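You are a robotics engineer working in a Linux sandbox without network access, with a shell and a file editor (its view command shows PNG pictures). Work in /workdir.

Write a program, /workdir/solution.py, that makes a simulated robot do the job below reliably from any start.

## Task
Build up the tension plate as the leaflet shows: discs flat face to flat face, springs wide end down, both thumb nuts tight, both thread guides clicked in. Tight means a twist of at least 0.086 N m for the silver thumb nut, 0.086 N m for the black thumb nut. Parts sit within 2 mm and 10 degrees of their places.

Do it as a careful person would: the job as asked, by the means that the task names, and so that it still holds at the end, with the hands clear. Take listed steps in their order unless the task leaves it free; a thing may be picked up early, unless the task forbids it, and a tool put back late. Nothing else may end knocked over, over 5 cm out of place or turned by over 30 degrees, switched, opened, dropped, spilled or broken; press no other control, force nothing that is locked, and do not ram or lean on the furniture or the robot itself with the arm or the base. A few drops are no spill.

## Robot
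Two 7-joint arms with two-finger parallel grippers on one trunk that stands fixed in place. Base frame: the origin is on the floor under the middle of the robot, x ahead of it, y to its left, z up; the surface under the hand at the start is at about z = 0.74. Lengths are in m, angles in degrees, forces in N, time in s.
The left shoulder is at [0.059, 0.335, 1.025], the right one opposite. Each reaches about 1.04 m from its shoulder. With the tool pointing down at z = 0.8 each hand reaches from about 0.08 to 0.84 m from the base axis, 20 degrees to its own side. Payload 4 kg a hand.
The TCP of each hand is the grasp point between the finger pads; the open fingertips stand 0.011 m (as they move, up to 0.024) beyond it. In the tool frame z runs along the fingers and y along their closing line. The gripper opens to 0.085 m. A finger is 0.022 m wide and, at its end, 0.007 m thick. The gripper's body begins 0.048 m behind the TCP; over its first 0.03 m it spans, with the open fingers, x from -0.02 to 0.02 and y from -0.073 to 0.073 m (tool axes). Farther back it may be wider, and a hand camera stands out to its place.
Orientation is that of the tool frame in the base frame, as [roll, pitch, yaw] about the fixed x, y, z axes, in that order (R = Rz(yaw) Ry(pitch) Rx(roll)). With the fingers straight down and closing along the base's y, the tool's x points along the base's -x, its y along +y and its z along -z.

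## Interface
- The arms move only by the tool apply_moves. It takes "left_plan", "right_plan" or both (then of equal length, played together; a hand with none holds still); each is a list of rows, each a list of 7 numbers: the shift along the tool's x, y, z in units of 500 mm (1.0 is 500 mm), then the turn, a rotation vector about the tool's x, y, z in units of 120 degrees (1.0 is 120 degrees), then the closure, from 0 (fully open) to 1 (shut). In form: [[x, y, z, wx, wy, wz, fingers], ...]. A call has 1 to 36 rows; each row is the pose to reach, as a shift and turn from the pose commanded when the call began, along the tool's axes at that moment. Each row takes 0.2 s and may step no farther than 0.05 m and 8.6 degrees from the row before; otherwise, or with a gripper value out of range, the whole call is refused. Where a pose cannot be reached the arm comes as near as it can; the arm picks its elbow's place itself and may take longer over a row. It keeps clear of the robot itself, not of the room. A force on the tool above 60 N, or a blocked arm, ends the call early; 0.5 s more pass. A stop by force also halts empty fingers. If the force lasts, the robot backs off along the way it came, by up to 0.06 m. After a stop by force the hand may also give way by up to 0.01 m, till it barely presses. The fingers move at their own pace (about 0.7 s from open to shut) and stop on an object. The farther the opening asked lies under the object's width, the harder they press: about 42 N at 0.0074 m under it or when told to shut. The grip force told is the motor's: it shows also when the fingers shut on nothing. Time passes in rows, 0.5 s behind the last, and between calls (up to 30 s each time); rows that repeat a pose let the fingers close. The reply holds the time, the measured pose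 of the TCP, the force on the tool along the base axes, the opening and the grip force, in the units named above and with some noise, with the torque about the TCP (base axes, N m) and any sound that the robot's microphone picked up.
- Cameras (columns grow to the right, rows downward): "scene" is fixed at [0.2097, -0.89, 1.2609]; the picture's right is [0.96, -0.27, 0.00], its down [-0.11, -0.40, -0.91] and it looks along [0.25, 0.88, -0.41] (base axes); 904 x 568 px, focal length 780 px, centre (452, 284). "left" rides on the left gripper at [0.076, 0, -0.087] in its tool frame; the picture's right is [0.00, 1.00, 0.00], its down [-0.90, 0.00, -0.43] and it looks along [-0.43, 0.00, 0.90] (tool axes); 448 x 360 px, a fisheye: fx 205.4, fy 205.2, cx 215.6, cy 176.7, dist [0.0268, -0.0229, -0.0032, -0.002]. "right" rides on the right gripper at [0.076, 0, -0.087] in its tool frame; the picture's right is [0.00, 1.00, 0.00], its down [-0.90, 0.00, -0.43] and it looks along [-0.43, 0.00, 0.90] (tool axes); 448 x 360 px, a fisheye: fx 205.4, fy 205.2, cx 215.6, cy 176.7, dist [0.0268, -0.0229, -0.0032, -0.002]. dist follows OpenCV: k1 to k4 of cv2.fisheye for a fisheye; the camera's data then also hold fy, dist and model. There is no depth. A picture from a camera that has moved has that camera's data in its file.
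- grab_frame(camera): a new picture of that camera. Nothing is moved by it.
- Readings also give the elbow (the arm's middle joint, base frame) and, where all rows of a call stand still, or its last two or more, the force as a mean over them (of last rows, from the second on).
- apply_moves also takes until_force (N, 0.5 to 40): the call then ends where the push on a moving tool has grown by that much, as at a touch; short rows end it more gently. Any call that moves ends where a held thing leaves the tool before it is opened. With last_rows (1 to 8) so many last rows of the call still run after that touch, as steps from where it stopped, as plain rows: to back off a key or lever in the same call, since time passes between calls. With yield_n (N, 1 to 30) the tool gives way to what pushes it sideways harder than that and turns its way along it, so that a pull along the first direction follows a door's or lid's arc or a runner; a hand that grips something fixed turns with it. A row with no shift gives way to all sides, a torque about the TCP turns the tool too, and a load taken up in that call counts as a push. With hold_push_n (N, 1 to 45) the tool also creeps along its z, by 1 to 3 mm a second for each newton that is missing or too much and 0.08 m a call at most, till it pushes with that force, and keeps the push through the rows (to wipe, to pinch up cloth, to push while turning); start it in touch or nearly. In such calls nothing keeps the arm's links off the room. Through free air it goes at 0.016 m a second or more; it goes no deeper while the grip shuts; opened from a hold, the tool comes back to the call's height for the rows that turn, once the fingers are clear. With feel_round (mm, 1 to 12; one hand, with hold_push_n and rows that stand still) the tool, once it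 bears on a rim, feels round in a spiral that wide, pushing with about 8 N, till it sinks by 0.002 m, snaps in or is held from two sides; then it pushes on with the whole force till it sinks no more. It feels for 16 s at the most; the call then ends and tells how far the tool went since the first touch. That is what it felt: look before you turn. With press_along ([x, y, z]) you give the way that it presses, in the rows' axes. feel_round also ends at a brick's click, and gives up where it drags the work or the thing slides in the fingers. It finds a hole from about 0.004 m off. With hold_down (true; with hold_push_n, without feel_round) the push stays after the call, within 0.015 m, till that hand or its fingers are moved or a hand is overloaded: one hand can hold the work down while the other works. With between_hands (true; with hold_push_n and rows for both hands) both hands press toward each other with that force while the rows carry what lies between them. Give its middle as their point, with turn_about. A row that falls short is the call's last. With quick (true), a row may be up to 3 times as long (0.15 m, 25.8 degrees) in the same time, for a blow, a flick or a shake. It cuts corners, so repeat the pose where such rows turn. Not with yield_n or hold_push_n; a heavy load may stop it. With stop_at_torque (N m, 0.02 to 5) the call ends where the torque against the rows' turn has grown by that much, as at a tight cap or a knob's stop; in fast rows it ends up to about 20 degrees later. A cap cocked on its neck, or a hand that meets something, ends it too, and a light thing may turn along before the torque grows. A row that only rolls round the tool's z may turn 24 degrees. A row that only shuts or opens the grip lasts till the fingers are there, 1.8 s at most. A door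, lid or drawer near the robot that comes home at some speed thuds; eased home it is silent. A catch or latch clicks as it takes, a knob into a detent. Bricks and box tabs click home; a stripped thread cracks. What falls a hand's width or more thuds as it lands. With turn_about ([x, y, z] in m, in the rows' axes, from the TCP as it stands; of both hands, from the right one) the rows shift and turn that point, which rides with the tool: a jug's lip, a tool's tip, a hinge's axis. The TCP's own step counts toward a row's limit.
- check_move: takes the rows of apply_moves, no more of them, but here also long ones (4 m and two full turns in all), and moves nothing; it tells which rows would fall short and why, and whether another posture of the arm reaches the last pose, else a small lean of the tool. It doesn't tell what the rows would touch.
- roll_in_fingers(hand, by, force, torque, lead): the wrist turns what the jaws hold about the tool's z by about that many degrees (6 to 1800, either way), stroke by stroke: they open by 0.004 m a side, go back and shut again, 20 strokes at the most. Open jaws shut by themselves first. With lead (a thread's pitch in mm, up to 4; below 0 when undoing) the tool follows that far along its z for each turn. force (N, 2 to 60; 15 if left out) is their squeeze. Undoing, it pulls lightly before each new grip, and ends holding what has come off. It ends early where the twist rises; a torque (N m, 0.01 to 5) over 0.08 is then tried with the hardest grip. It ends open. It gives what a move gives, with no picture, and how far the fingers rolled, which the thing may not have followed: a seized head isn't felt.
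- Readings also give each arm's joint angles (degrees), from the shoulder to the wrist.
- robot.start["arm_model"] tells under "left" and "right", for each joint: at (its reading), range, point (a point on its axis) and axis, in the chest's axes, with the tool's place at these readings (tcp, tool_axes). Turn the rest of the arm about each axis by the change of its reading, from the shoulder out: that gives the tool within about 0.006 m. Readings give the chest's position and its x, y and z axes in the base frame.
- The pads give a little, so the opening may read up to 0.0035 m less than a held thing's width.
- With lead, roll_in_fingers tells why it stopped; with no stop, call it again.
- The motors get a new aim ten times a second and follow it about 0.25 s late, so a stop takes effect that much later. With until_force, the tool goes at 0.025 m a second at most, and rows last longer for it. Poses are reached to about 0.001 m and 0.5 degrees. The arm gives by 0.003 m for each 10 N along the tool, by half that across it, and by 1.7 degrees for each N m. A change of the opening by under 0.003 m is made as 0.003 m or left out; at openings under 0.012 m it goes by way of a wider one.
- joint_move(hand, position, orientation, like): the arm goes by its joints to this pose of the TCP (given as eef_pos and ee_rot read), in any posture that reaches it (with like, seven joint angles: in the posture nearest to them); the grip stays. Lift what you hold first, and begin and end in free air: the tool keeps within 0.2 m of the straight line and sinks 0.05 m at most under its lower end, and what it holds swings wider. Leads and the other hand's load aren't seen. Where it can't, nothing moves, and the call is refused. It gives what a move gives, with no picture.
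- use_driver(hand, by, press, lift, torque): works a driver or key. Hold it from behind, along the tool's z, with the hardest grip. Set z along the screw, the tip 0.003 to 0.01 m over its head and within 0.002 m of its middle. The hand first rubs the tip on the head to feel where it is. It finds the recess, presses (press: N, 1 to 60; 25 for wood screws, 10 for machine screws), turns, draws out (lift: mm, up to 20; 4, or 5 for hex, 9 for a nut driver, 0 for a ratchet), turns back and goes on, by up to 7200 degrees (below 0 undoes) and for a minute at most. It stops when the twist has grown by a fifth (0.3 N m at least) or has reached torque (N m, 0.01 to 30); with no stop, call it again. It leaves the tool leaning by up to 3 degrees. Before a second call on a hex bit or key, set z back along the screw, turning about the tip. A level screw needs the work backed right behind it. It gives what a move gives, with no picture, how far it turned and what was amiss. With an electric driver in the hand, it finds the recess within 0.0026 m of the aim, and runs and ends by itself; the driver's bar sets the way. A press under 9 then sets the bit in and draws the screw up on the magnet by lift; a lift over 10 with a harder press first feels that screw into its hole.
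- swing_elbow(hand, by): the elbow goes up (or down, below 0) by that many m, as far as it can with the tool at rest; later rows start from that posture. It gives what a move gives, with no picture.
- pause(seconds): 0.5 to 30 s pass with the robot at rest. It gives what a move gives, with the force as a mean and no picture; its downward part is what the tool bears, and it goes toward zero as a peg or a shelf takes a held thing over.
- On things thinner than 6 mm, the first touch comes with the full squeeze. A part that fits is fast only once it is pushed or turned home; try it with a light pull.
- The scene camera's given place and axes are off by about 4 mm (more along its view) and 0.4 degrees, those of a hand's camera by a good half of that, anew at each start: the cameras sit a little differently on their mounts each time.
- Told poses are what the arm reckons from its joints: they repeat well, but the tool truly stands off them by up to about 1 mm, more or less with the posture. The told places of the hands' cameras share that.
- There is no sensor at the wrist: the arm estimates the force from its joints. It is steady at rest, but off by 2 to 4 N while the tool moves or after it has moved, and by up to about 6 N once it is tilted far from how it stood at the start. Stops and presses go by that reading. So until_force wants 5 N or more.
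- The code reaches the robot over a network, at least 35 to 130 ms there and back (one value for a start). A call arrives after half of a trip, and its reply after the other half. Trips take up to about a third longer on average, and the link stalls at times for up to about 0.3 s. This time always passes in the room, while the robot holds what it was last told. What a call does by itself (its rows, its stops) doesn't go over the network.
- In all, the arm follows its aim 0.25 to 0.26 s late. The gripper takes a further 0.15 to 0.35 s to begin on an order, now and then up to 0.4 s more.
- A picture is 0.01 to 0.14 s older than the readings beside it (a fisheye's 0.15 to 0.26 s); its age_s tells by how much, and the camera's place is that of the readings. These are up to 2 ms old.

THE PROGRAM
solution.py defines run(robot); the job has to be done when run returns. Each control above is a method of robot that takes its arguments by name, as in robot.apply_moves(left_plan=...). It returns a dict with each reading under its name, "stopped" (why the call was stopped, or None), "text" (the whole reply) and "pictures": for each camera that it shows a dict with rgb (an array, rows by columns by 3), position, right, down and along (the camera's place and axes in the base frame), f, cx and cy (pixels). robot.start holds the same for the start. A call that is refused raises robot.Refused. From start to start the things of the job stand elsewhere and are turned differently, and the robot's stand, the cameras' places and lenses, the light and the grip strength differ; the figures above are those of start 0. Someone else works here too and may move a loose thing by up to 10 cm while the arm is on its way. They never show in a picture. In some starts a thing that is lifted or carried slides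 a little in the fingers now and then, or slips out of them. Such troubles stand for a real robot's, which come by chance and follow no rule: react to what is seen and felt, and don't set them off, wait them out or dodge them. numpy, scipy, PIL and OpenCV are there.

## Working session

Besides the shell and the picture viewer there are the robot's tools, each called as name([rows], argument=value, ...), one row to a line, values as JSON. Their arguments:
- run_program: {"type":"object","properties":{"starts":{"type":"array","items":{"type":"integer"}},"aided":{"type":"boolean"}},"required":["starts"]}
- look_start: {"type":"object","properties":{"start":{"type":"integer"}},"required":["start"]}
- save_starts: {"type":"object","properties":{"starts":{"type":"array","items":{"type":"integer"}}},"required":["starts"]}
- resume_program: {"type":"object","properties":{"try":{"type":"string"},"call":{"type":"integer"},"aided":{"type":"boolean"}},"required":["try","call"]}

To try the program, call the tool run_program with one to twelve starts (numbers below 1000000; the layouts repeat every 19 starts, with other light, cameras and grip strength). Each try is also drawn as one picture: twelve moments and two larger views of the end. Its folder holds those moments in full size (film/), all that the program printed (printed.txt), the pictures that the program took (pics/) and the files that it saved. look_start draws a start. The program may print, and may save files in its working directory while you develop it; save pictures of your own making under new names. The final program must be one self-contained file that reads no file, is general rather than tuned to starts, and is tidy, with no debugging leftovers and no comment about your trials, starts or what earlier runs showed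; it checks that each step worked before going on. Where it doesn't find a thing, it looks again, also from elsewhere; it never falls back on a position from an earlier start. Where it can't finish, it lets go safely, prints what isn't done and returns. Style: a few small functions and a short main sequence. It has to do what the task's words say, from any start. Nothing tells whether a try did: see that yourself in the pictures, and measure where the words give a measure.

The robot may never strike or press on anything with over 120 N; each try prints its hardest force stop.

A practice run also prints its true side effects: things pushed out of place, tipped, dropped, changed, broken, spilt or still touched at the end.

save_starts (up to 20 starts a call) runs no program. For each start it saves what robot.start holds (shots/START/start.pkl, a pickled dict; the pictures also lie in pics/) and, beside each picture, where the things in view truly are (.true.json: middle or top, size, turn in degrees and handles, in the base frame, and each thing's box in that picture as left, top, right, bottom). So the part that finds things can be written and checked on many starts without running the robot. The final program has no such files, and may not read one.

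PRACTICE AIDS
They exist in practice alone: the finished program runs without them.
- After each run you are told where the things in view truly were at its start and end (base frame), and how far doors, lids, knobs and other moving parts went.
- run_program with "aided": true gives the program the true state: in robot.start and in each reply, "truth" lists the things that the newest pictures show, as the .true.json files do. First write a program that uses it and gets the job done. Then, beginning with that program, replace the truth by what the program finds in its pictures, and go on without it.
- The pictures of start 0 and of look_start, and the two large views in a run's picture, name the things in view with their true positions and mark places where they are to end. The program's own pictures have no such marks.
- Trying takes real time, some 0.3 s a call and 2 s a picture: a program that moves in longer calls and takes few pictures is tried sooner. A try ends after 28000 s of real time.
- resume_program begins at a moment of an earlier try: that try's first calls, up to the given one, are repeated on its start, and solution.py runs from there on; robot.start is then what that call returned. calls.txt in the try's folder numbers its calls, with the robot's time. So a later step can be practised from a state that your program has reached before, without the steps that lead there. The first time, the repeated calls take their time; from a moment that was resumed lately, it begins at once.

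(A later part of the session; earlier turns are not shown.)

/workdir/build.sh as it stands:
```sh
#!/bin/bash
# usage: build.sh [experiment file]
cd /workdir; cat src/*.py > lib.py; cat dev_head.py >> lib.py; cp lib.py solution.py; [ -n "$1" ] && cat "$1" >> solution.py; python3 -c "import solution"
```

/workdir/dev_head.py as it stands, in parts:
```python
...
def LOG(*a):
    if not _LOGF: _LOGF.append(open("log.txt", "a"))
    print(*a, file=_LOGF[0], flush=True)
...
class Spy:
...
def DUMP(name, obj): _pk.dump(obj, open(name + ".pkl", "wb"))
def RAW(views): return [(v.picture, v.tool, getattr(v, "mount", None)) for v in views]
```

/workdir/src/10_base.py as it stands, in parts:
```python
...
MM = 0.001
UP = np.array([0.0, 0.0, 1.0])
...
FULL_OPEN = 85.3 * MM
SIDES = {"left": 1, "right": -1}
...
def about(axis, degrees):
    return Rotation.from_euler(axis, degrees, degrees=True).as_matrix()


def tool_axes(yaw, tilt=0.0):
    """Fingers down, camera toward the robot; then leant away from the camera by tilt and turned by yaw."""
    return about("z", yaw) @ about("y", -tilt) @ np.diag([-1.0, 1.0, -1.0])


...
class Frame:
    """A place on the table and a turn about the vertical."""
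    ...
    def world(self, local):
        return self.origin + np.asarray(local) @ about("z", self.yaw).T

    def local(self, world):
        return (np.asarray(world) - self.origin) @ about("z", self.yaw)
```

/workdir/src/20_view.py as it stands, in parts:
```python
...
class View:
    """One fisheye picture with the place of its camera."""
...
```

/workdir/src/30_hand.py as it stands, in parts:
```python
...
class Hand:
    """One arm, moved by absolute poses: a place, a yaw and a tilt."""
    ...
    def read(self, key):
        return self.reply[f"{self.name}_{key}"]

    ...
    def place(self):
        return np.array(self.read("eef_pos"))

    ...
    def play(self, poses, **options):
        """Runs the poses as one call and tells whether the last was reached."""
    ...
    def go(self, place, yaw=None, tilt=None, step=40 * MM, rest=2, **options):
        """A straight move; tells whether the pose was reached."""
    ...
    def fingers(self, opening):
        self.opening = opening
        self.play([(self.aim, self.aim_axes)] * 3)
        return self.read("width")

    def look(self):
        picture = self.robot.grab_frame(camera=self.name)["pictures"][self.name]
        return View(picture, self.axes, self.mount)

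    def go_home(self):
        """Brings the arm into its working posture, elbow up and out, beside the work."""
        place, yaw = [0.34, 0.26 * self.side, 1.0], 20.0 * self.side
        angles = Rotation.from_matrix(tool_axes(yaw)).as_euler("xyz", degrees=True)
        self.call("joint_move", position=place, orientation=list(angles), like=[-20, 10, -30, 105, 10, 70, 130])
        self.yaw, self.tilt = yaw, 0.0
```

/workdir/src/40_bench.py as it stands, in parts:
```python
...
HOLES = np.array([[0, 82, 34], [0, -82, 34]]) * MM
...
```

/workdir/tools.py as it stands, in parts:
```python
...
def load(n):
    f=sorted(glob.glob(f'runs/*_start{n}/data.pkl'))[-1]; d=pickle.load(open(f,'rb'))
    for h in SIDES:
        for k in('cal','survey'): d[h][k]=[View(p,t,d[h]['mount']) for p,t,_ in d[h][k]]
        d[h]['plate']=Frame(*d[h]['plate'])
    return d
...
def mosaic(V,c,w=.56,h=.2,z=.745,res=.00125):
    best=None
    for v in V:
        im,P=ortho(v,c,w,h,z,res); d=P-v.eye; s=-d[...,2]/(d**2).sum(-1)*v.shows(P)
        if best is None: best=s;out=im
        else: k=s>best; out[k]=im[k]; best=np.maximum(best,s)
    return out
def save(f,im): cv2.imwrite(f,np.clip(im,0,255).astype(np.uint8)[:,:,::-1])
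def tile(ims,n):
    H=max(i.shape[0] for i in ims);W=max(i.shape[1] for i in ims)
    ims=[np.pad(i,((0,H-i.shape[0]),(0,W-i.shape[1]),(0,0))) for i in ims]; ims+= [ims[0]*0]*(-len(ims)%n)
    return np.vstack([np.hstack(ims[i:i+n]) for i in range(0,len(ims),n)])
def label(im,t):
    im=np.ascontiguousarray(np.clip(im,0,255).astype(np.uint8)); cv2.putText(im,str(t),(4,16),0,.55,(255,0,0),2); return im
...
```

```bash
cd /workdir && python3 -c "
from tools import *
d=load(1)
for h in SIDES: print(h, list(d[h]['mount'].round(6)), d[h]['plate'])
open('cal_1.py','w').write('CAL='+repr({h:([float(x) for x in d[h]['mount']],[float(x) for x in d[h]['plate'].origin],float(d[h]['plate'].yaw)) for h in SIDES})+'\nT0='+repr([(t['name'],t['centre'],t['yaw'],t['tilt'],t['foot_top_z']) for t in d['truth']])+'\n')
save('v/a.png',mosaic(d['left']['survey']+d['right']['survey'],d['left']['plate'].origin+[-.05,0,0]))
"
cat > exp1.py <<'E'
def tip(w): return (11+np.sqrt(57.15**2-(w/MM/2-5.7)**2)-43.7)*MM
def setup(robot):
    hs={}
    for n in SIDES:
        h=hs[n]=Hand(robot,n); h.mount=np.array(CAL[n][0]); h.plate=Frame(np.array(CAL[n][1]),CAL[n][2])
        h.true=Frame(np.r_[np.round(h.plate.origin[:2]/.05*1+.4)*.05-.02,.74],0)
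    return hs
def run(robot):
    robot=Spy(robot); hs=setup(robot); pics=[]
    for h in hs.values(): h.go_home(); h.true=Frame(np.array([.48,.05,.74]),0); LOG(h.plate)
    def T(name,k=0): return [t for t in T0 if t[0]==name][k]
    def ring(h,name,k,D,post,top,floor,grip_up):
        t=T(name,k); loc=h.true.local(np.r_[t[1][:2],t[4][0]]); P=h.plate.world(loc); H=t[4][1]-t[4][0]
        yaw=60*h.side; off=tip(D)+grip_up
        h.opening=D+14*MM; h.go(P+UP*(off+.07),yaw,0); pics.append(h.look())
        h.go(P+UP*off,step=15*MM); LOG(name,'closing'); h.fingers(max(D-8*MM,0)); h.go(P+UP*(off+.09)); pics.append(h.look())
        Q=h.plate.world(np.array([0,post,top])*MM)
        h.go(Q+UP*(off+.02),yaw); h.go(Q+UP*(off+.003)); pics.append(h.look())
        ok=h.go(h.plate.world(np.array([0,post,floor-1])*MM)+UP*off,step=5*MM,until_force=6)
        LOG(name,'bottom at',h.plate.local(h.place-UP*off)/MM,ok); pics.append(h.look())
        h.fingers(D+8*MM); h.go(Q+UP*(off+.02)); pics.append(h.look())
    R,L=hs['right'],hs['left']
    ring(R,'blue spacer barrel',0,24*MM,-33,82,34,2*MM)
    ring(R,'red felt washer',0,20*MM,-33,82,44,0.5*MM)
    ring(R,'large tension disc',0,30*MM,-33,82,46,-2*MM)
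    ring(R,'large tension disc',1,30*MM,-33,82,50,0.5*MM)
    ring(R,'large spring seat',0,20*MM,-33,82,51,1*MM)
    ring(R,'large beehive spring',0,19*MM,-33,82,56,1*MM)
    DUMP('pics',RAW(pics))
E
cat cal_1.py exp1.py > e.py && ./build.sh e.py
```

```text
left [np.float64(0.00117), np.float64(-0.002663), np.float64(-0.002085), np.float64(0.001521), np.float64(-0.005341), np.float64(0.000701)] Frame(origin=array([0.4791, 0.0497, 0.7398]), yaw=np.float64(-0.036661075354700604))
right [np.float64(-0.00038), np.float64(0.001987), np.float64(0.003653), np.float64(-0.002003), np.float64(-0.000863), np.float64(-0.002048)] Frame(origin=array([0.4796, 0.0498, 0.7411]), yaw=np.float64(0.07000873092088035))
```

View /workdir/v/a.png

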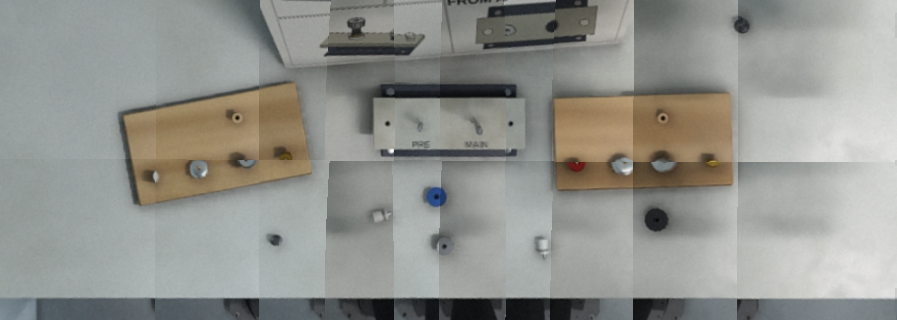

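run_program(starts=[1], aided=true)

```text
start 1: the program ran to its end; ended at 112 s after 86 calls; force stops 0; side effects: none; picture: runs/008_start1/film.png
truly, at the start (base frame, m): white felt washer middle [0.405, 0.416, 0.762], turned 101.0 degrees; small tension disc middle [0.416, 0.361, 0.759], turned 101.0 degrees; small tension disc middle [0.426, 0.306, 0.762], turned 101.0 degrees; small spring seat middle [0.436, 0.251, 0.762], turned 101.0 degrees; small beehive spring middle [0.33, 0.265, 0.747], turned -5.0 degrees; blue spacer barrel middle [0.384, 0.065, 0.745], turned 41.0 degrees; red felt washer middle [0.42, -0.11, 0.762], turned 92.0 degrees; large tension disc middle [0.422, -0.166, 0.759], turned 92.0 degrees; large tension disc middle [0.424, -0.222, 0.762], turned 92.0 degrees; large spring seat middle [0.426, -0.278, 0.762], turned 92.0 degrees; large beehive spring middle [0.599, -0.317, 0.749], turned -44.0 degrees; silver thumb nut middle [0.323, 0.054, 0.748], turned 60.0 degrees; thread guide middle [0.361, 0.132, 0.747], turned 104.0 degrees; black thumb nut middle [0.355, -0.211, 0.748], turned 108.0 degrees; thread guide middle [0.319, -0.069, 0.747], turned 7.0 degrees; leaflet middle [0.62, 0.048, 0.887], turned -86.0 degrees
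truly, at the end (base frame, m): white felt washer middle [0.405, 0.416, 0.762], turned 101.0 degrees; small tension disc middle [0.416, 0.361, 0.759], turned 101.0 degrees; small tension disc middle [0.426, 0.306, 0.762], turned 101.0 degrees; small spring seat middle [0.436, 0.251, 0.762], turned 101.0 degrees; small beehive spring middle [0.33, 0.265, 0.747], turned -5.0 degrees; blue spacer barrel middle [0.48, 0.017, 0.779], turned 42.0 degrees; red felt washer middle [0.481, 0.017, 0.786], turned 106.0 degrees; large tension disc middle [0.424, -0.166, 0.759], turned 84.0 degrees; large tension disc middle [0.48, 0.017, 0.791], turned 90.0 degrees; large spring seat middle [0.48, 0.017, 0.793], turned 98.0 degrees; large beehive spring middle [0.479, 0.017, 0.804], turned -39.0 degrees; silver thumb nut middle [0.323, 0.054, 0.748], turned 60.0 degrees; thread guide middle [0.361, 0.132, 0.747], turned 104.0 degrees; black thumb nut middle [0.355, -0.211, 0.748], turned 108.0 degrees; thread guide middle [0.319, -0.069, 0.747], turned 7.0 degrees; leaflet middle [0.62, 0.048, 0.887], turned -86.0 degrees
```

```bash
cd /workdir && d=$(ls -d runs/*_start1 | tail -1); ls $d; grep -v look $d/log.txt | cut -c1-330 | head -30; grep bottom $d/log.txt
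```

```text
calls.txt
film
film.png
log.txt
pics
pics.pkl
printed.txt
solution.py
#1 t=2.4 joint l n=0 {'hand': 'left', 'position': [0.34, 0.26, 1.0], 'orientation': [np.float64(-180.0), np.float64(0.0), np.float64(-160.00000000000003)], 'like': [-20, 10, -30, 105, 10, 70, 130]} [0.3401, 0.2601, 1.0007] [-179.9, 0.0, -160.0] F [-0.3, 0.2, 0.3] w 0.0853 0.1 j [-27, 2, -42, 114, 2, 64, 145] 
Frame(origin=array([0.4791, 0.0497, 0.7398]), yaw=-0.036661075354700604)
#2 t=5.7 joint r n=0 {'hand': 'right', 'position': [0.34, -0.26, 1.0], 'orientation': [np.float64(180.0), np.float64(0.0), np.float64(160.00000000000003)], 'like': [-20, 10, -30, 105, 10, 70, 130]} [0.3403, -0.2604, 1.0005] [179.9, -0.1, 160.0] F [1.0, -0.1, 0.1] w 0.0853 0.0 j [-23, 2, -37, 114, 1, 64, 145] 
Frame(origin=array([0.4796, 0.0498, 0.7411]), yaw=0.07000873092088035)
#3 t=8.7 apply r n=12  [0.3835, 0.0647, 0.8355] [179.8, 0.3, 120.0] F [-1.3, -1.4, -0.4] w 0.038 0.0 j [40, 41, -17, 90, 15, 51, 57] 
#5 t=11.0 apply r n=7  [0.3834, 0.0639, 0.7667] [-179.8, 0.0, 119.9] F [0.0, -0.8, 1.2] w 0.038 0.1 j [41, 48, -16, 92, 17, 42, 56] 
blue spacer barrel closing
#6 t=13.2 apply r n=3  [0.3834, 0.064, 0.767] [-179.8, 0.0, 119.9] F [0.0, -1.0, 1.0] w 0.0237 25.3 j [41, 48, -16, 92, 17, 42, 56] 
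#7 t=14.8 apply r n=5  [0.3833, 0.0653, 0.8567] [-179.8, 0.0, 119.9] F [0.1, 0.8, -1.2] w 0.0237 25.6 j [40, 40, -17, 88, 13, 54, 58] 
#9 t=16.6 apply r n=5  [0.4797, 0.0166, 0.8692] [-179.8, 0.0, 119.9] F [1.8, -0.4, -0.8] w 0.0237 25.3 j [30, 43, -18, 80, 14, 60, 70] 
#10 t=17.8 apply r n=3  [0.4794, 0.0173, 0.8521] [-179.8, 0.0, 119.9] F [-0.4, -1.5, 0.1] w 0.0237 24.7 j [30, 44, -18, 81, 14, 58, 70] 
#12 t=21.1 apply r n=13 {'until_force': 6} [0.4799, 0.017, 0.8007] [-179.8, 0.0, 119.9] F [0.7, 0.4, 1.3] w 0.0237 25.3 j [30, 48, -16, 83, 16, 51, 69] 
blue spacer barrel bottom at [  0.2685 -32.7515  33.4683] True
#14 t=22.8 apply r n=3  [0.4797, 0.0169, 0.8003] [-179.8, 0.0, 119.9] F [1.2, -0.8, -0.1] w 0.0325 0.0 j [30, 48, -16, 83, 16, 51, 69] 
#15 t=24.1 apply r n=4  [0.4794, 0.0168, 0.8698] [179.9, -0.1, 120.0] F [0.8, -0.8, -1.1] w 0.0325 0.2 j [29, 42, -18, 80, 14, 60, 70] 
#17 t=26.0 apply r n=6  [0.4201, -0.1104, 0.8555] [179.9, -0.1, 119.9] F [-0.5, -0.6, -0.8] w 0.0325 0.0 j [17, 31, -20, 107, 14, 45, 75] 
#19 t=28.1 apply r n=7  [0.4202, -0.11, 0.7856] [179.9, -0.1, 120.0] F [1.4, 0.1, -0.5] w 0.0325 0.0 j [21, 38, -15, 110, 17, 34, 73] 
red felt washer closing
#20 t=30.4 apply r n=3  [0.4203, -0.11, 0.7857] [179.9, -0.1, 120.0] F [1.4, 0.0, -0.4] w 0.0187 20.0 j [21, 38, -15, 110, 17, 34, 73] 
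#21 t=32.0 apply r n=5  [0.4201, -0.1105, 0.8759] [179.9, -0.1, 120.0] F [1.4, 0.0, -1.0] w 0.0187 20.5 j [17, 29, -20, 105, 13, 48, 77] 
#23 t=33.9 apply r n=6  [0.4794, 0.0169, 0.8674] [179.9, -0.1, 120.0] F [1.8, -0.6, -0.7] w 0.0187 20.0 j [29, 43, -19, 80, 14, 59, 70] 
#24 t=35.1 apply r n=3  [0.4792, 0.0166, 0.8513] [179.9, -0.1, 120.0] F [0.8, 0.4, -1.2] w 0.0187 20.7 j [29, 44, -18, 81, 15, 57, 69] 
#26 t=36.9 apply r n=11 {'until_force': 6} [0.4797, 0.0171, 0.8347] [179.9, -0.1, 120.0] F [0.7, -0.2, -1.7] w 0.0187 19.9 j [29, 45, -18, 82, 16, 55, 69] stopped in row 5 (right hand): the force on the tool changed by as much as was asked; the commanded pose now lies on the row's line, as far along as the tool got
red felt washer bottom at [  0.0686 -32.6512  68.782 ] False
#28 t=38.6 apply r n=3  [0.4797, 0.0171, 0.8348] [179.9, -0.1, 120.0] F [0.2, -1.3, -1.0] w 0.0281 0.0 j [29, 45, -18, 82, 16, 55, 69] 
#29 t=39.8 apply r n=3  [0.4786, 0.0169, 0.8684] [-179.9, 0.2, 120.0] F [0.1, 0.7, -1.7] w 0.0281 0.2 j [29, 43, -19, 80, 15, 60, 69] 
#31 t=41.9 apply r n=7  [0.4224, -0.1665, 0.8508] [-179.9, 0.2, 120.0] F [-0.7, -0.7, -0.1] w 0.0439 0.0 j [9, 29, -21, 112, 15, 42, 81] 
#33 t=44.0 apply r n=7  [0.4219, -0.1671, 0.7802] [-179.9, 0.2, 120.0] F [-0.3, -1.3, -0.4] w 0.0439 0.0 j [13, 37, -16, 115, 20, 30, 77] 
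large tension disc closing
#34 t=46.4 apply r n=3  [0.4209, -0.1669, 0.7848] [179.9, 0.2, 120.0] F [-1.1, -1.0, 0.9] w 0.0213 0.3 j [12, 37, -17, 115, 20, 31, 77] stopped in row 3 (right hand): the held thing left the tool; the commanded pose is now the measured one
blue spacer barrel bottom at [  0.2685 -32.7515  33.4683] True
red felt washer bottom at [  0.0686 -32.6512  68.782 ] False
large tension disc bottom at [  0.368  -33.1516  44.9818] True
large tension disc bottom at [  0.1686 -32.6514  49.5818] True
large spring seat bottom at [  0.0685 -32.7512  51.182 ] False
large beehive spring bottom at [  0.1681 -33.0514  55.7465] True
```

```bash
cd /workdir && d=runs/008_start1; grep -v look $d/log.txt | cut -c1-330 | sed -n 30,45p; cat >> tools.py <<'E'
def pics(d,name='pics'):
    return [View(p,t,m if m is not None else np.zeros(6)) for p,t,m in pickle.load(open(f'{d}/{name}.pkl','rb'))]
def zoom(v,box=(165,170,265,270),k=3):
    x0,y0,x1,y1=box; return cv2.resize(v.rgb[y0:y1,x0:x1],None,fx=k,fy=k,interpolation=cv2.INTER_CUBIC)
E
python3 -c "
from tools import *
V=pics('$d')
save('v/a.png',tile([label(zoom(v,(160,170,270,270),2.5),i) for i,v in enumerate(V)],5))
"
```

```text
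#34 t=46.4 apply r n=3  [0.4209, -0.1669, 0.7848] [179.9, 0.2, 120.0] F [-1.1, -1.0, 0.9] w 0.0213 0.3 j [12, 37, -17, 115, 20, 31, 77] stopped in row 3 (right hand): the held thing left the tool; the commanded pose is now the measured one
#35 t=48.0 apply r n=5  [0.4222, -0.1665, 0.8695] [180.0, -0.1, 120.1] F [1.0, -0.2, 1.1] w 0.0213 0.1 j [8, 27, -23, 110, 14, 45, 82] 
#37 t=50.3 apply r n=7  [0.4795, 0.0168, 0.8643] [180.0, -0.1, 120.1] F [0.2, -2.2, 0.3] w 0.0213 0.0 j [28, 44, -21, 80, 17, 60, 68] 
#38 t=51.5 apply r n=3  [0.48, 0.0171, 0.8479] [180.0, -0.1, 120.1] F [-0.4, -0.4, 0.1] w 0.0213 0.2 j [28, 45, -21, 81, 17, 57, 68] 
#40 t=54.4 apply r n=11 {'until_force': 6} [0.48, 0.0166, 0.8078] [180.0, -0.1, 120.1] F [1.2, -0.3, 0.7] w 0.0213 0.0 j [28, 48, -20, 83, 18, 52, 67] 
large tension disc bottom at [  0.368  -33.1516  44.9818] True
#42 t=56.1 apply r n=3  [0.48, 0.0166, 0.8078] [180.0, -0.1, 120.1] F [1.0, -0.3, -0.2] w 0.0385 0.1 j [28, 48, -20, 83, 18, 52, 67] 
#43 t=57.5 apply r n=4  [0.4794, 0.017, 0.8645] [180.0, -0.1, 120.1] F [0.8, 0.2, -0.1] w 0.0385 0.1 j [28, 44, -21, 80, 17, 60, 68] 
#45 t=60.0 apply r n=9  [0.4235, -0.2218, 0.8557] [-180.0, 0.1, 120.0] F [-0.2, -0.7, -0.6] w 0.0445 0.2 j [0, 27, -22, 114, 16, 41, 88] 
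#47 t=62.1 apply r n=7  [0.4239, -0.2221, 0.7856] [-179.9, 0.1, 120.0] F [0.8, -0.3, -2.1] w 0.0445 0.2 j [4, 36, -18, 118, 21, 29, 83] 
large tension disc closing
#48 t=64.4 apply r n=3  [0.4239, -0.2221, 0.7859] [-179.9, 0.1, 120.0] F [0.8, -0.3, -2.1] w 0.0291 20.4 j [4, 36, -18, 118, 21, 29, 83] 
#49 t=66.0 apply r n=5  [0.424, -0.222, 0.8751] [-180.0, 0.1, 120.0] F [0.2, -0.2, -1.7] w 0.0291 19.8 j [-2, 25, -24, 113, 15, 45, 89] 
#51 t=68.7 apply r n=9  [0.4798, 0.0164, 0.8673] [180.0, 0.1, 120.1] F [1.1, 0.3, 1.3] w 0.0291 20.5 j [28, 43, -21, 80, 17, 60, 68] 
#52 t=69.9 apply r n=3  [0.4794, 0.017, 0.8503] [180.0, 0.1, 120.0] F [0.0, -1.7, 0.4] w 0.0291 20.8 j [28, 44, -21, 81, 17, 58, 68] 
#54 t=72.6 apply r n=10 {'until_force': 6} [0.4798, 0.0171, 0.8149] [180.0, 0.1, 120.0] F [-0.1, 0.1, 2.2] w 0.0291 20.4 j [28, 47, -20, 83, 18, 53, 67] 
```

View /workdir/v/a.png

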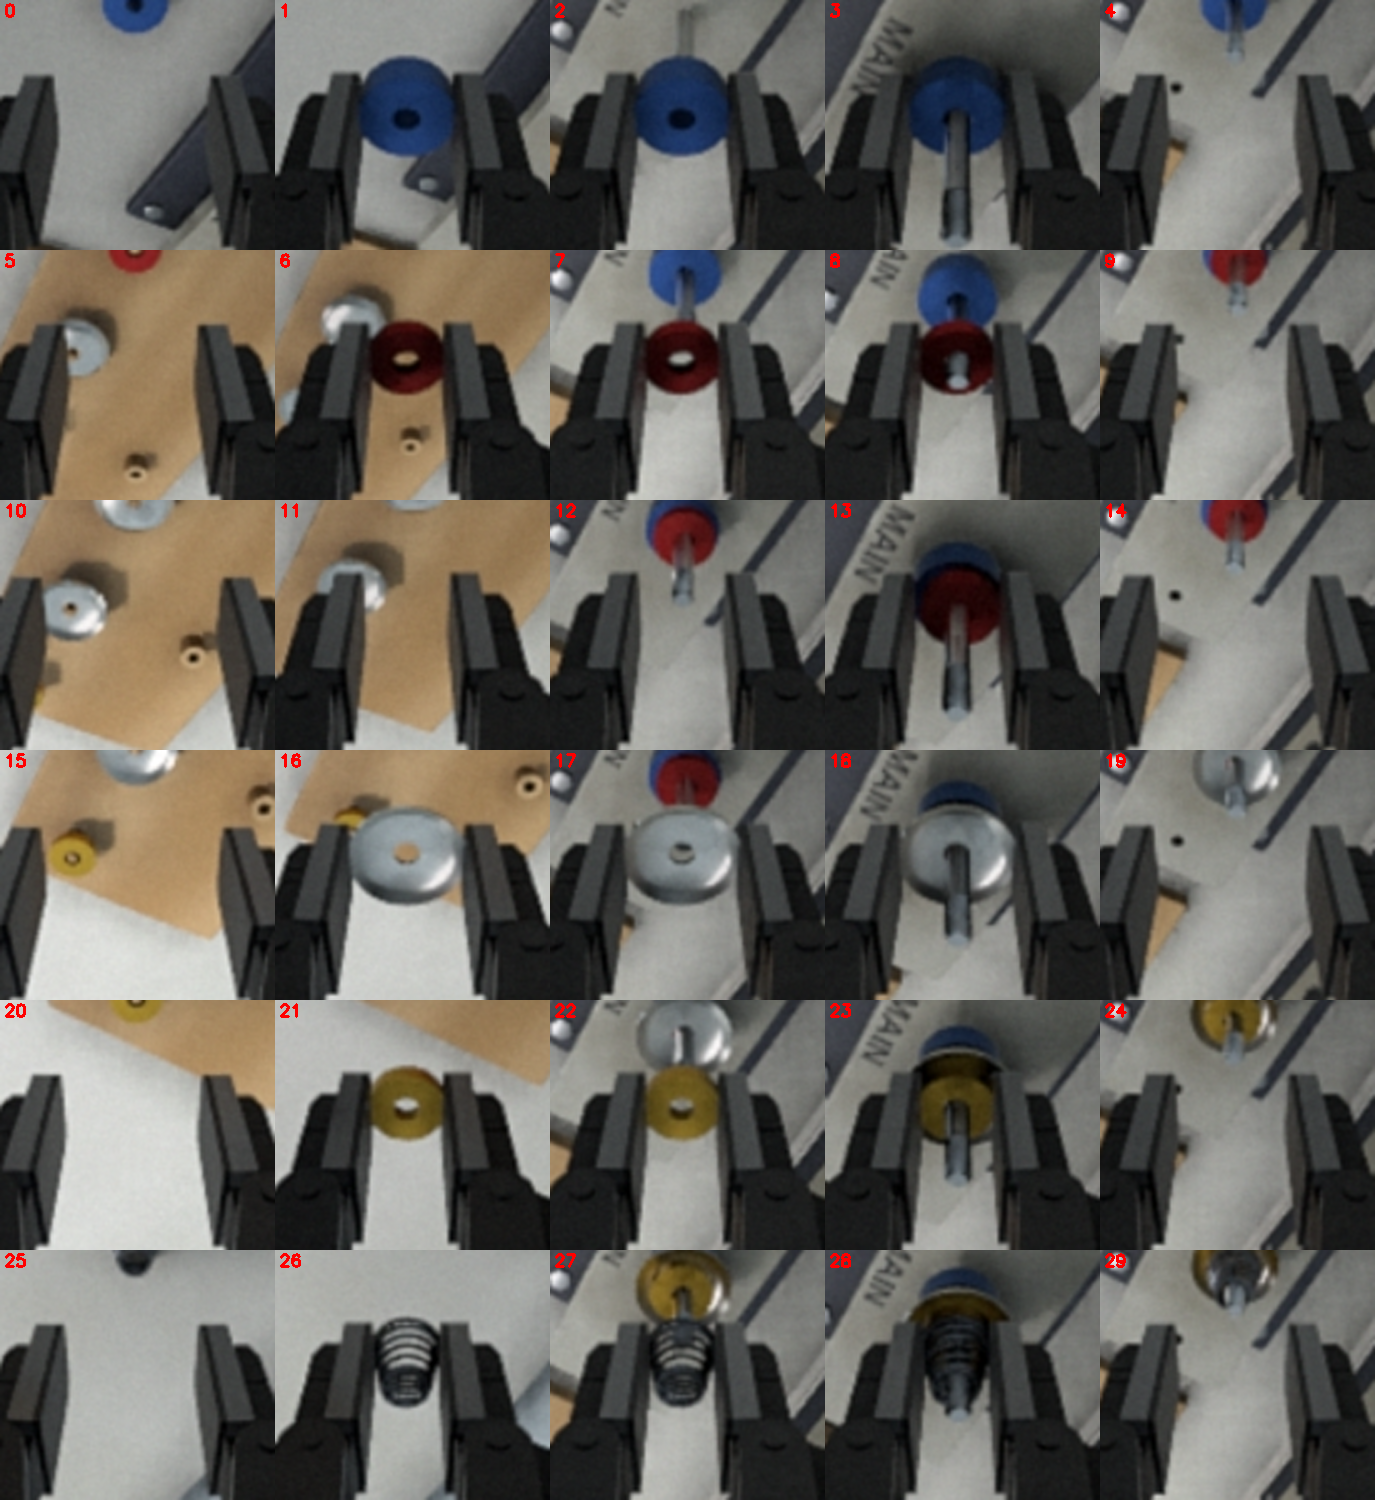

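```bash
cd /workdir && cat > exp2.py <<'E'
def tip(w): return (11+np.sqrt(57.15**2-(w/MM/2-5.7)**2)-43.7)*MM
def run(robot):
    robot=Spy(robot); hs={}; pics=[]
    for n in SIDES:
        h=hs[n]=Hand(robot,n); h.mount=np.array(CAL[n][0]); h.plate=Frame(np.array(CAL[n][1]),CAL[n][2])
        h.go_home(); h.true=Frame(np.array([.48,.05,.74]),0)
    R,L=hs['right'],hs['left']
    def T(name,k=0): return [t for t in T0 if t[0]==name][k]
    for h,ws in ((R,(0,15,30,45,60,85)),(L,(0,30))):
        P=h.plate.world(np.array([-110,50,0])*MM) if 0 else np.array([.36,-.02,h.plate.origin[2]])
        for w in ws:
            h.opening=w*MM; h.go(P+UP*.04,0 if w>50 and 0 else 80*h.side,0); h.fingers(w*MM)
            h.go(P+UP*.005,step=5*MM,until_force=10,rest=0); z0=h.place[2]; h.go(h.aim-UP*2*MM)
            LOG('touch',h.name,w,h.read('width'),(z0-P[2])/MM,(h.place[2]-P[2])/MM,tip(h.read('width'))/MM,h.read('force'))
            h.go(P+UP*.04)
        h.go(P+UP*.2); h.opening=FULL_OPEN; h.go_home()
    for h,k in ((R,1),(L,0)):
        t=T('thread guide',k); loc=h.true.local(np.r_[t[1][:2],.7465]); P=h.plate.world(loc)
        yaw=(t[2]-180)%360-(360 if h.side<0 else 0); a=about('z',t[2])@[1,0,0]; F=P-a*5*MM
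        A=tool_axes(yaw,25); corner=F+a*21*MM-UP*5.5*MM
        G=corner-A[:,0]*11*MM-A[:,2]*(tip(13*MM)-1.5*MM)
        h.opening=26*MM; h.go(h.aim*[0,0,1]+G*[1,1,0],yaw,0); h.go(G+UP*.06,yaw,25); pics.append(h.look()); h.go(G,step=15*MM); pics.append(h.look())
        h.fingers(0); held=(F-h.place)@h.axes; LOG('held',held/MM); h.go(G+UP*.16); pics.append(h.look())
        H=h.plate.world(HOLES[0 if h.side>0 else 1]); B=tool_axes(90*h.side,-65); Q=H-B@held
        h.go(h.aim,90*h.side,0); h.go(Q+UP*.1,90*h.side,-65); pics.append(h.look());h.go(Q+UP*.03); pics.append(h.look()); h.go(Q+UP*.011); pics.append(h.look())
        ok=h.go(Q,step=3*MM,until_force=8); LOG('guide',ok,(h.place-Q)/MM); pics.append(h.look())
        ok=h.play([(h.aim,h.aim_axes)]*3,hold_push_n=20,feel_round=3,press_along=list(-UP@h.aim_axes)); LOG('guide',ok,(h.place-Q)/MM); pics.append(h.look())
        h.fingers(24*MM); h.go(h.aim-B[:,2]*.03); pics.append(h.look()); h.go(h.aim+UP*.12); h.go(h.aim,h.yaw,0);h.go_home()
    DUMP('pics',RAW(pics))
E
cat cal_1.py exp2.py > e.py && ./build.sh e.py
```

```text
(no output)
```

run_program(starts=[1], aided=true)

```text
start 1: the program ran to its end; ended at 188 s after 98 calls; force stops 0; side effects: none; picture: runs/009_start1/film.png
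truly, at the start (base frame, m): white felt washer middle [0.405, 0.416, 0.762], turned 101.0 degrees; small tension disc middle [0.416, 0.361, 0.759], turned 101.0 degrees; small tension disc middle [0.426, 0.306, 0.762], turned 101.0 degrees; small spring seat middle [0.436, 0.251, 0.762], turned 101.0 degrees; small beehive spring middle [0.33, 0.265, 0.747], turned -5.0 degrees; blue spacer barrel middle [0.384, 0.065, 0.745], turned 41.0 degrees; red felt washer middle [0.42, -0.11, 0.762], turned 92.0 degrees; large tension disc middle [0.422, -0.166, 0.759], turned 92.0 degrees; large tension disc middle [0.424, -0.222, 0.762], turned 92.0 degrees; large spring seat middle [0.426, -0.278, 0.762], turned 92.0 degrees; large beehive spring middle [0.599, -0.317, 0.749], turned -44.0 degrees; silver thumb nut middle [0.323, 0.054, 0.748], turned 60.0 degrees; thread guide middle [0.361, 0.132, 0.747], turned 104.0 degrees; black thumb nut middle [0.355, -0.211, 0.748], turned 108.0 degrees; thread guide middle [0.319, -0.069, 0.747], turned 7.0 degrees; leaflet middle [0.62, 0.048, 0.887], turned -86.0 degrees
truly, at the end (base frame, m): white felt washer middle [0.405, 0.416, 0.762], turned 101.0 degrees; small tension disc middle [0.416, 0.361, 0.759], turned 101.0 degrees; small tension disc middle [0.426, 0.306, 0.762], turned 101.0 degrees; small spring seat middle [0.436, 0.251, 0.762], turned 101.0 degrees; small beehive spring middle [0.33, 0.265, 0.747], turned -5.0 degrees; blue spacer barrel middle [0.384, 0.065, 0.745], turned 41.0 degrees; red felt washer middle [0.42, -0.11, 0.762], turned 92.0 degrees; large tension disc middle [0.422, -0.166, 0.759], turned 92.0 degrees; large tension disc middle [0.424, -0.222, 0.762], turned 92.0 degrees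; large spring seat middle [0.426, -0.278, 0.762], turned 92.0 degrees; large beehive spring middle [0.599, -0.317, 0.749], turned -44.0 degrees; silver thumb nut middle [0.323, 0.054, 0.748], turned 60.0 degrees; thread guide middle [0.48, 0.132, 0.779], turned 81.0 degrees; black thumb nut middle [0.355, -0.211, 0.748], turned 108.0 degrees; thread guide middle [0.48, -0.032, 0.78], turned -97.0 degrees; peg board middle [0.453, -0.193, 0.752], turned -88.0 degrees
```

```bash
cd /workdir && d=$(ls -d runs/*_start1 | tail -1); grep touch $d/log.txt; grep -v look $d/log.txt | cut -c1-600 | tail -42;python3 -c "
from tools import *
V=pics('$d')
save('v/a.png',tile([label(zoom(v,(160,160,270,270),2.5),i) for i,v in enumerate(V)],5))
"
```

```text
touch right 0 0.0 22.870007836114368 22.77000783611438 24.16503758901422 [-1.7, -1.8, 4.5]
touch right 15 0.0148 23.270007836114324 23.270007836114324 24.424710064909746 [-0.8, -1.2, 5.4]
touch right 30 0.0299 22.77000783611438 22.77000783611438 23.6964537892233 [0.6, -2.3, 4.0]
touch right 45 0.0447 20.870007836114368 20.870007836114368 21.970833174554784 [-1.6, 0.0, 4.2]
touch right 60 0.0603 17.870007836114365 17.770007836114377 18.955783800074116 [1.2, -1.0, 4.8]
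touch right 85 0.0853 9.870007836114358 9.770007836114369 10.898394465851602 [1.1, -1.4, 5.4]
touch left 0 0.0 24.268963843417033 24.268963843417033 24.16503758901422 [-0.6, -0.3, 3.0]
touch left 30 0.0299 23.868963843417077 23.868963843417077 23.6964537892233 [-0.4, 0.2, 3.0]
#64 t=118.8 apply r n=3 {'hold_push_n': 20, 'feel_round': 3, 'press_along': [np.float64(-0.910683660806177), np.float64(0.0007210028794510381), np.float64(0.4131038006306742)]} [0.4799, -0.054, 0.7923] [179.7, -70.9, 89.0] F [0.1, -2.9, -0.8] w 0.0127 25.6 j [-44, 98, -71, 108, 27, 21, 84] the right tool went since the first touch: [-0.0002, -0.0012, -0.0027] | stopped in row 3 (right hand): it sank and bears again, or is held from two sides; the commanded pose is now the measured one
#91 t=174.0 apply l n=3 {'hold_push_n': 20, 'feel_round': 3, 'press_along': [np.float64(-0.9064307586178852), np.float64(0.00012224298337271678), np.float64(0.42235443041130544)]} [0.4805, 0.1535, 0.7932] [177.8, -68.3, -88.6] F [-0.6, 1.2, -1.1] w 0.0127 25.6 j [-56, 107, -84, 103, 46, 46, 70] the left tool went since the first touch: [0.0008, 0.0017, -0.0023] | stopped in row 3 (left hand): it sank and bears again, or is held from two sides; the commanded pose is now the measured one
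#45 t=71.6 apply l n=7  [0.3599, -0.0197, 0.9392] [-179.9, 0.2, -99.8] F [0.2, -0.4, -2.1] w 0.0299 0.1 j [48, 26, -1, 93, 1, 61, 50] 
#46 t=77.1 joint l n=0 {'hand': 'left', 'position': [0.34, 0.26, 1.0], 'orientation': [np.float64(-180.0), np.float64(0.0), np.float64(-160.00000000000003)], 'like': [-20, 10, -30, 105, 10, 70, 130]} [0.3399, 0.2603, 0.9999] [-179.6, 0.0, -159.9] F [0.0, -1.1, -1.3] w 0.0299 0.0 j [-18, 2, -32, 114, 1, 64, 146] 
#47 t=82.1 apply r n=22  [0.3343, -0.0671, 1.0] [-179.9, 0.1, 6.8] F [0.7, -0.8, -1.6] w 0.0255 0.0 j [22, 15, -27, 100, 7, 67, -44] 
#48 t=84.1 apply r n=7  [0.3345, -0.0677, 0.8278] [179.9, 24.9, 7.0] F [-0.4, -0.8, 2.2] w 0.0255 0.1 j [19, 45, -25, 95, 5, 64, -36] 
#50 t=86.2 apply r n=7  [0.3342, -0.0678, 0.7675] [179.8, 24.9, 7.0] F [-1.6, -0.5, 1.1] w 0.0255 0.1 j [20, 51, -23, 97, 6, 57, -36] 
#52 t=88.1 apply r n=3  [0.3342, -0.0678, 0.7676] [179.9, 24.9, 7.0] F [-1.5, -0.4, 1.2] w 0.0127 25.4 j [20, 51, -23, 97, 6, 57, -36] 
held [-10.2301  -0.2979  26.7647]
#53 t=90.1 apply r n=7  [0.3347, -0.0678, 0.9277] [179.9, 24.9, 7.0] F [-1.5, 0.3, 1.3] w 0.0127 25.4 j [17, 36, -28, 90, 2, 79, -37] 
#55 t=93.5 apply r n=13  [0.3346, -0.0673, 0.9277] [180.0, 0.1, 90.0] F [-0.5, -0.8, 0.0] w 0.0127 25.8 j [7, 26, -50, 108, 23, 57, 22] 
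#56 t=96.3 apply r n=11  [0.48, -0.0518, 0.8962] [-179.3, -65.0, 89.7] F [-0.8, -3.2, -2.6] w 0.0127 25.5 j [-42, 79, -76, 110, 19, 24, 74] 
#58 t=97.8 apply r n=4  [0.4797, -0.0517, 0.8259] [-179.9, -65.1, 89.7] F [-0.8, -1.8, -1.1] w 0.0127 26.3 j [-41, 87, -70, 110, 23, 20, 78] 
#60 t=99.1 apply r n=3  [0.4799, -0.052, 0.8059] [-179.9, -65.1, 89.8] F [0.0, -3.3, -0.1] w 0.0127 26.5 j [-41, 89, -69, 109, 24, 20, 80] 
#62 t=100.8 apply r n=6 {'until_force': 8} [0.4796, -0.0521, 0.8019] [-179.9, -65.6, 89.9] F [-0.1, -2.7, -0.2] w 0.0127 26.3 j [-41, 90, -69, 109, 25, 20, 80] stopped in row 5 (right hand): the force on the tool changed by as much as was asked; the commanded pose now lies on the row's line, as far along as the tool got
guide False [-0.3897  0.0825  6.1872]
#64 t=118.8 apply r n=3 {'hold_push_n': 20, 'feel_round': 3, 'press_along': [np.float64(-0.910683660806177), np.float64(0.0007210028794510381), np.float64(0.4131038006306742)]} [0.4799, -0.054, 0.7923] [179.7, -70.9, 89.0] F [0.1, -2.9, -0.8] w 0.0127 25.6 j [-44, 98, -71, 108, 27, 21, 84] the right tool went since the first touch: [-0.0002, -0.0012, -0.0027] | stopped in row 3 (right hand): it sank and bears again, or is held from two sides; the commanded pose is now the measured one
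guide False [-0.0897 -1.8175 -3.4128]
#66 t=120.5 apply r n=3  [0.48, -0.0541, 0.7923] [179.7, -70.9, 88.9] F [0.1, -3.1, -1.8] w 0.0237 0.0 j [-44, 98, -71, 108, 27, 21, 84] 
#67 t=121.8 apply r n=3  [0.4802, -0.0811, 0.8042] [-179.9, -65.9, 89.9] F [0.4, -3.4, -1.0] w 0.0237 0.0 j [-45, 91, -70, 108, 26, 24, 81] 
#69 t=123.7 apply r n=6  [0.48, -0.0815, 0.9246] [-179.8, -65.9, 89.9] F [-1.2, -3.4, -2.5] w 0.0237 0.0 j [-46, 78, -80, 110, 18, 29, 73] 
#70 t=126.5 apply r n=11  [0.4803, -0.0814, 0.9244] [179.8, -0.1, 89.8] F [0.6, -1.5, -1.0] w 0.0237 0.1 j [3, 39, -46, 88, 30, 66, 34] 
#71 t=132.9 joint r n=0 {'hand': 'right', 'position': [0.34, -0.26, 1.0], 'orientation': [np.float64(180.0), np.float64(0.0), np.float64(160.00000000000003)], 'like': [-20, 10, -30, 105, 10, 70, 130]} [0.3403, -0.2598, 1.0001] [180.0, 0.1, 159.8] F [1.3, -0.4, -1.4] w 0.0237 0.1 j [-26, 2, -41, 114, 2, 64, 144] 
#72 t=137.4 apply l n=20  [0.3495, 0.194, 1.0] [-179.8, 0.2, -4.7] F [-0.8, -0.1, -1.5] w 0.026 0.1 j [1, 6, -27, 110, 3, 65, -24] 
#73 t=141.2 apply l n=16  [0.3566, 0.1469, 0.9996] [179.8, 0.0, 104.0] F [0.0, 0.7, -0.1] w 0.026 0.1 j [17, 9, -16, 106, 3, 65, -139] 
#74 t=143.3 apply l n=7  [0.3566, 0.147, 0.8265] [179.9, 25.0, 104.0] F [-0.6, 0.2, -0.3] w 0.026 0.1 j [-18, 31, -39, 137, -25, 6, -94] 
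#76 t=145.4 apply l n=7  [0.3564, 0.1466, 0.7663] [179.9, 25.1, 104.0] F [0.3, 0.7, 1.2] w 0.026 0.1 j [-16, 45, -39, 139, -23, -9, -92] 
#78 t=147.1 apply l n=3  [0.3561, 0.1466, 0.7667] [179.8, 25.1, 104.0] F [0.0, 0.6, 1.2] w 0.0127 25.9 j [-16, 45, -39, 139, -23, -9, -92] 
held [-9.7711  0.2555 27.0712]
#79 t=148.9 apply l n=6  [0.3561, 0.1471, 0.9261] [179.9, 25.0, 104.0] F [-0.2, -0.8, -1.3] w 0.0127 25.7 j [-24, 12, -41, 129, -26, 32, -98] 
#81 t=153.6 apply l n=20  [0.3564, 0.1469, 0.926] [179.8, 5.0, -51.3] F [-0.9, 0.5, -1.2] w 0.0127 25.3 j [-12, 33, -66, 109, 32, 66, -16] 
#82 t=155.7 apply l n=7  [0.3562, 0.1472, 0.9263] [-179.9, -0.1, -89.9] F [-0.9, 0.6, -1.0] w 0.0127 25.3 j [-21, 37, -79, 113, 41, 65, 14] 
#83 t=158.4 apply l n=11  [0.4791, 0.1523, 0.8938] [179.9, -64.9, -90.0] F [-1.7, 1.3, -2.3] w 0.0127 25.5 j [-55, 94, -92, 108, 43, 46, 58] 
#85 t=159.9 apply l n=4  [0.479, 0.1518, 0.8235] [179.9, -64.9, -90.0] F [0.6, 0.6, -1.0] w 0.0127 26.0 j [-56, 100, -85, 107, 47, 44, 63] 
#87 t=161.2 apply l n=3  [0.4792, 0.1516, 0.8049] [179.9, -64.9, -90.0] F [-1.2, 1.0, -0.7] w 0.0127 26.3 j [-56, 103, -84, 106, 49, 44, 64] 
#89 t=163.2 apply l n=6 {'until_force': 8} [0.4801, 0.1518, 0.7954] [-179.9, -65.1, -90.2] F [-0.3, 1.4, 2.6] w 0.0127 25.9 j [-56, 104, -84, 106, 49, 44, 65] 
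guide True [ 0.6959 -0.3377  1.2725]
#91 t=174.0 apply l n=3 {'hold_push_n': 20, 'feel_round': 3, 'press_along': [np.float64(-0.9064307586178852), np.float64(0.00012224298337271678), np.float64(0.42235443041130544)]} [0.4805, 0.1535, 0.7932] [177.8, -68.3, -88.6] F [-0.6, 1.2, -1.1] w 0.0127 25.6 j [-56, 107, -84, 103, 46, 46, 70] the left tool went since the first touch: [0.0008, 0.0017, -0.0023] | stopped in row 3 (left hand): it sank and bears again, or is held from two sides; the commanded pose is now the measured one
guide False [ 1.0959  1.3623 -0.9275]
#93 t=175.7 apply l n=3  [0.4806, 0.1534, 0.7932] [177.8, -68.3, -88.6] F [-0.4, 0.8, -1.7] w 0.0239 0.0 j [-56, 107, -84, 103, 46, 46, 70] heard: snap
#94 t=176.9 apply l n=3  [0.4808, 0.1806, 0.8053] [-179.5, -64.9, -90.3] F [0.0, 1.0, -2.1] w 0.0237 0.0 j [-59, 102, -84, 105, 46, 47, 68] 
#96 t=178.8 apply l n=6  [0.4812, 0.1801, 0.926] [-179.4, -64.9, -90.4] F [0.1, 1.4, -1.7] w 0.0239 0.1 j [-58, 91, -94, 106, 38, 50, 60] 
#97 t=181.6 apply l n=11  [0.4811, 0.1805, 0.9255] [179.8, 0.1, -90.1] F [-0.7, 0.1, -1.2] w 0.0237 0.1 j [-21, 47, -73, 95, 47, 74, 29] 
#98 t=188.1 joint l n=0 {'hand': 'left', 'position': [0.34, 0.26, 1.0], 'orientation': [np.float64(-180.0), np.float64(0.0), np.float64(-160.00000000000003)], 'like': [-20, 10, -30, 105, 10, 70, 130]} [0.3404, 0.2602, 0.9996] [179.7, 0.0, -159.8] F [-0.1, 0.1, -1.9] w 0.0239 0.1 j [-27, 3, -42, 114, 2, 64, 144] 
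```

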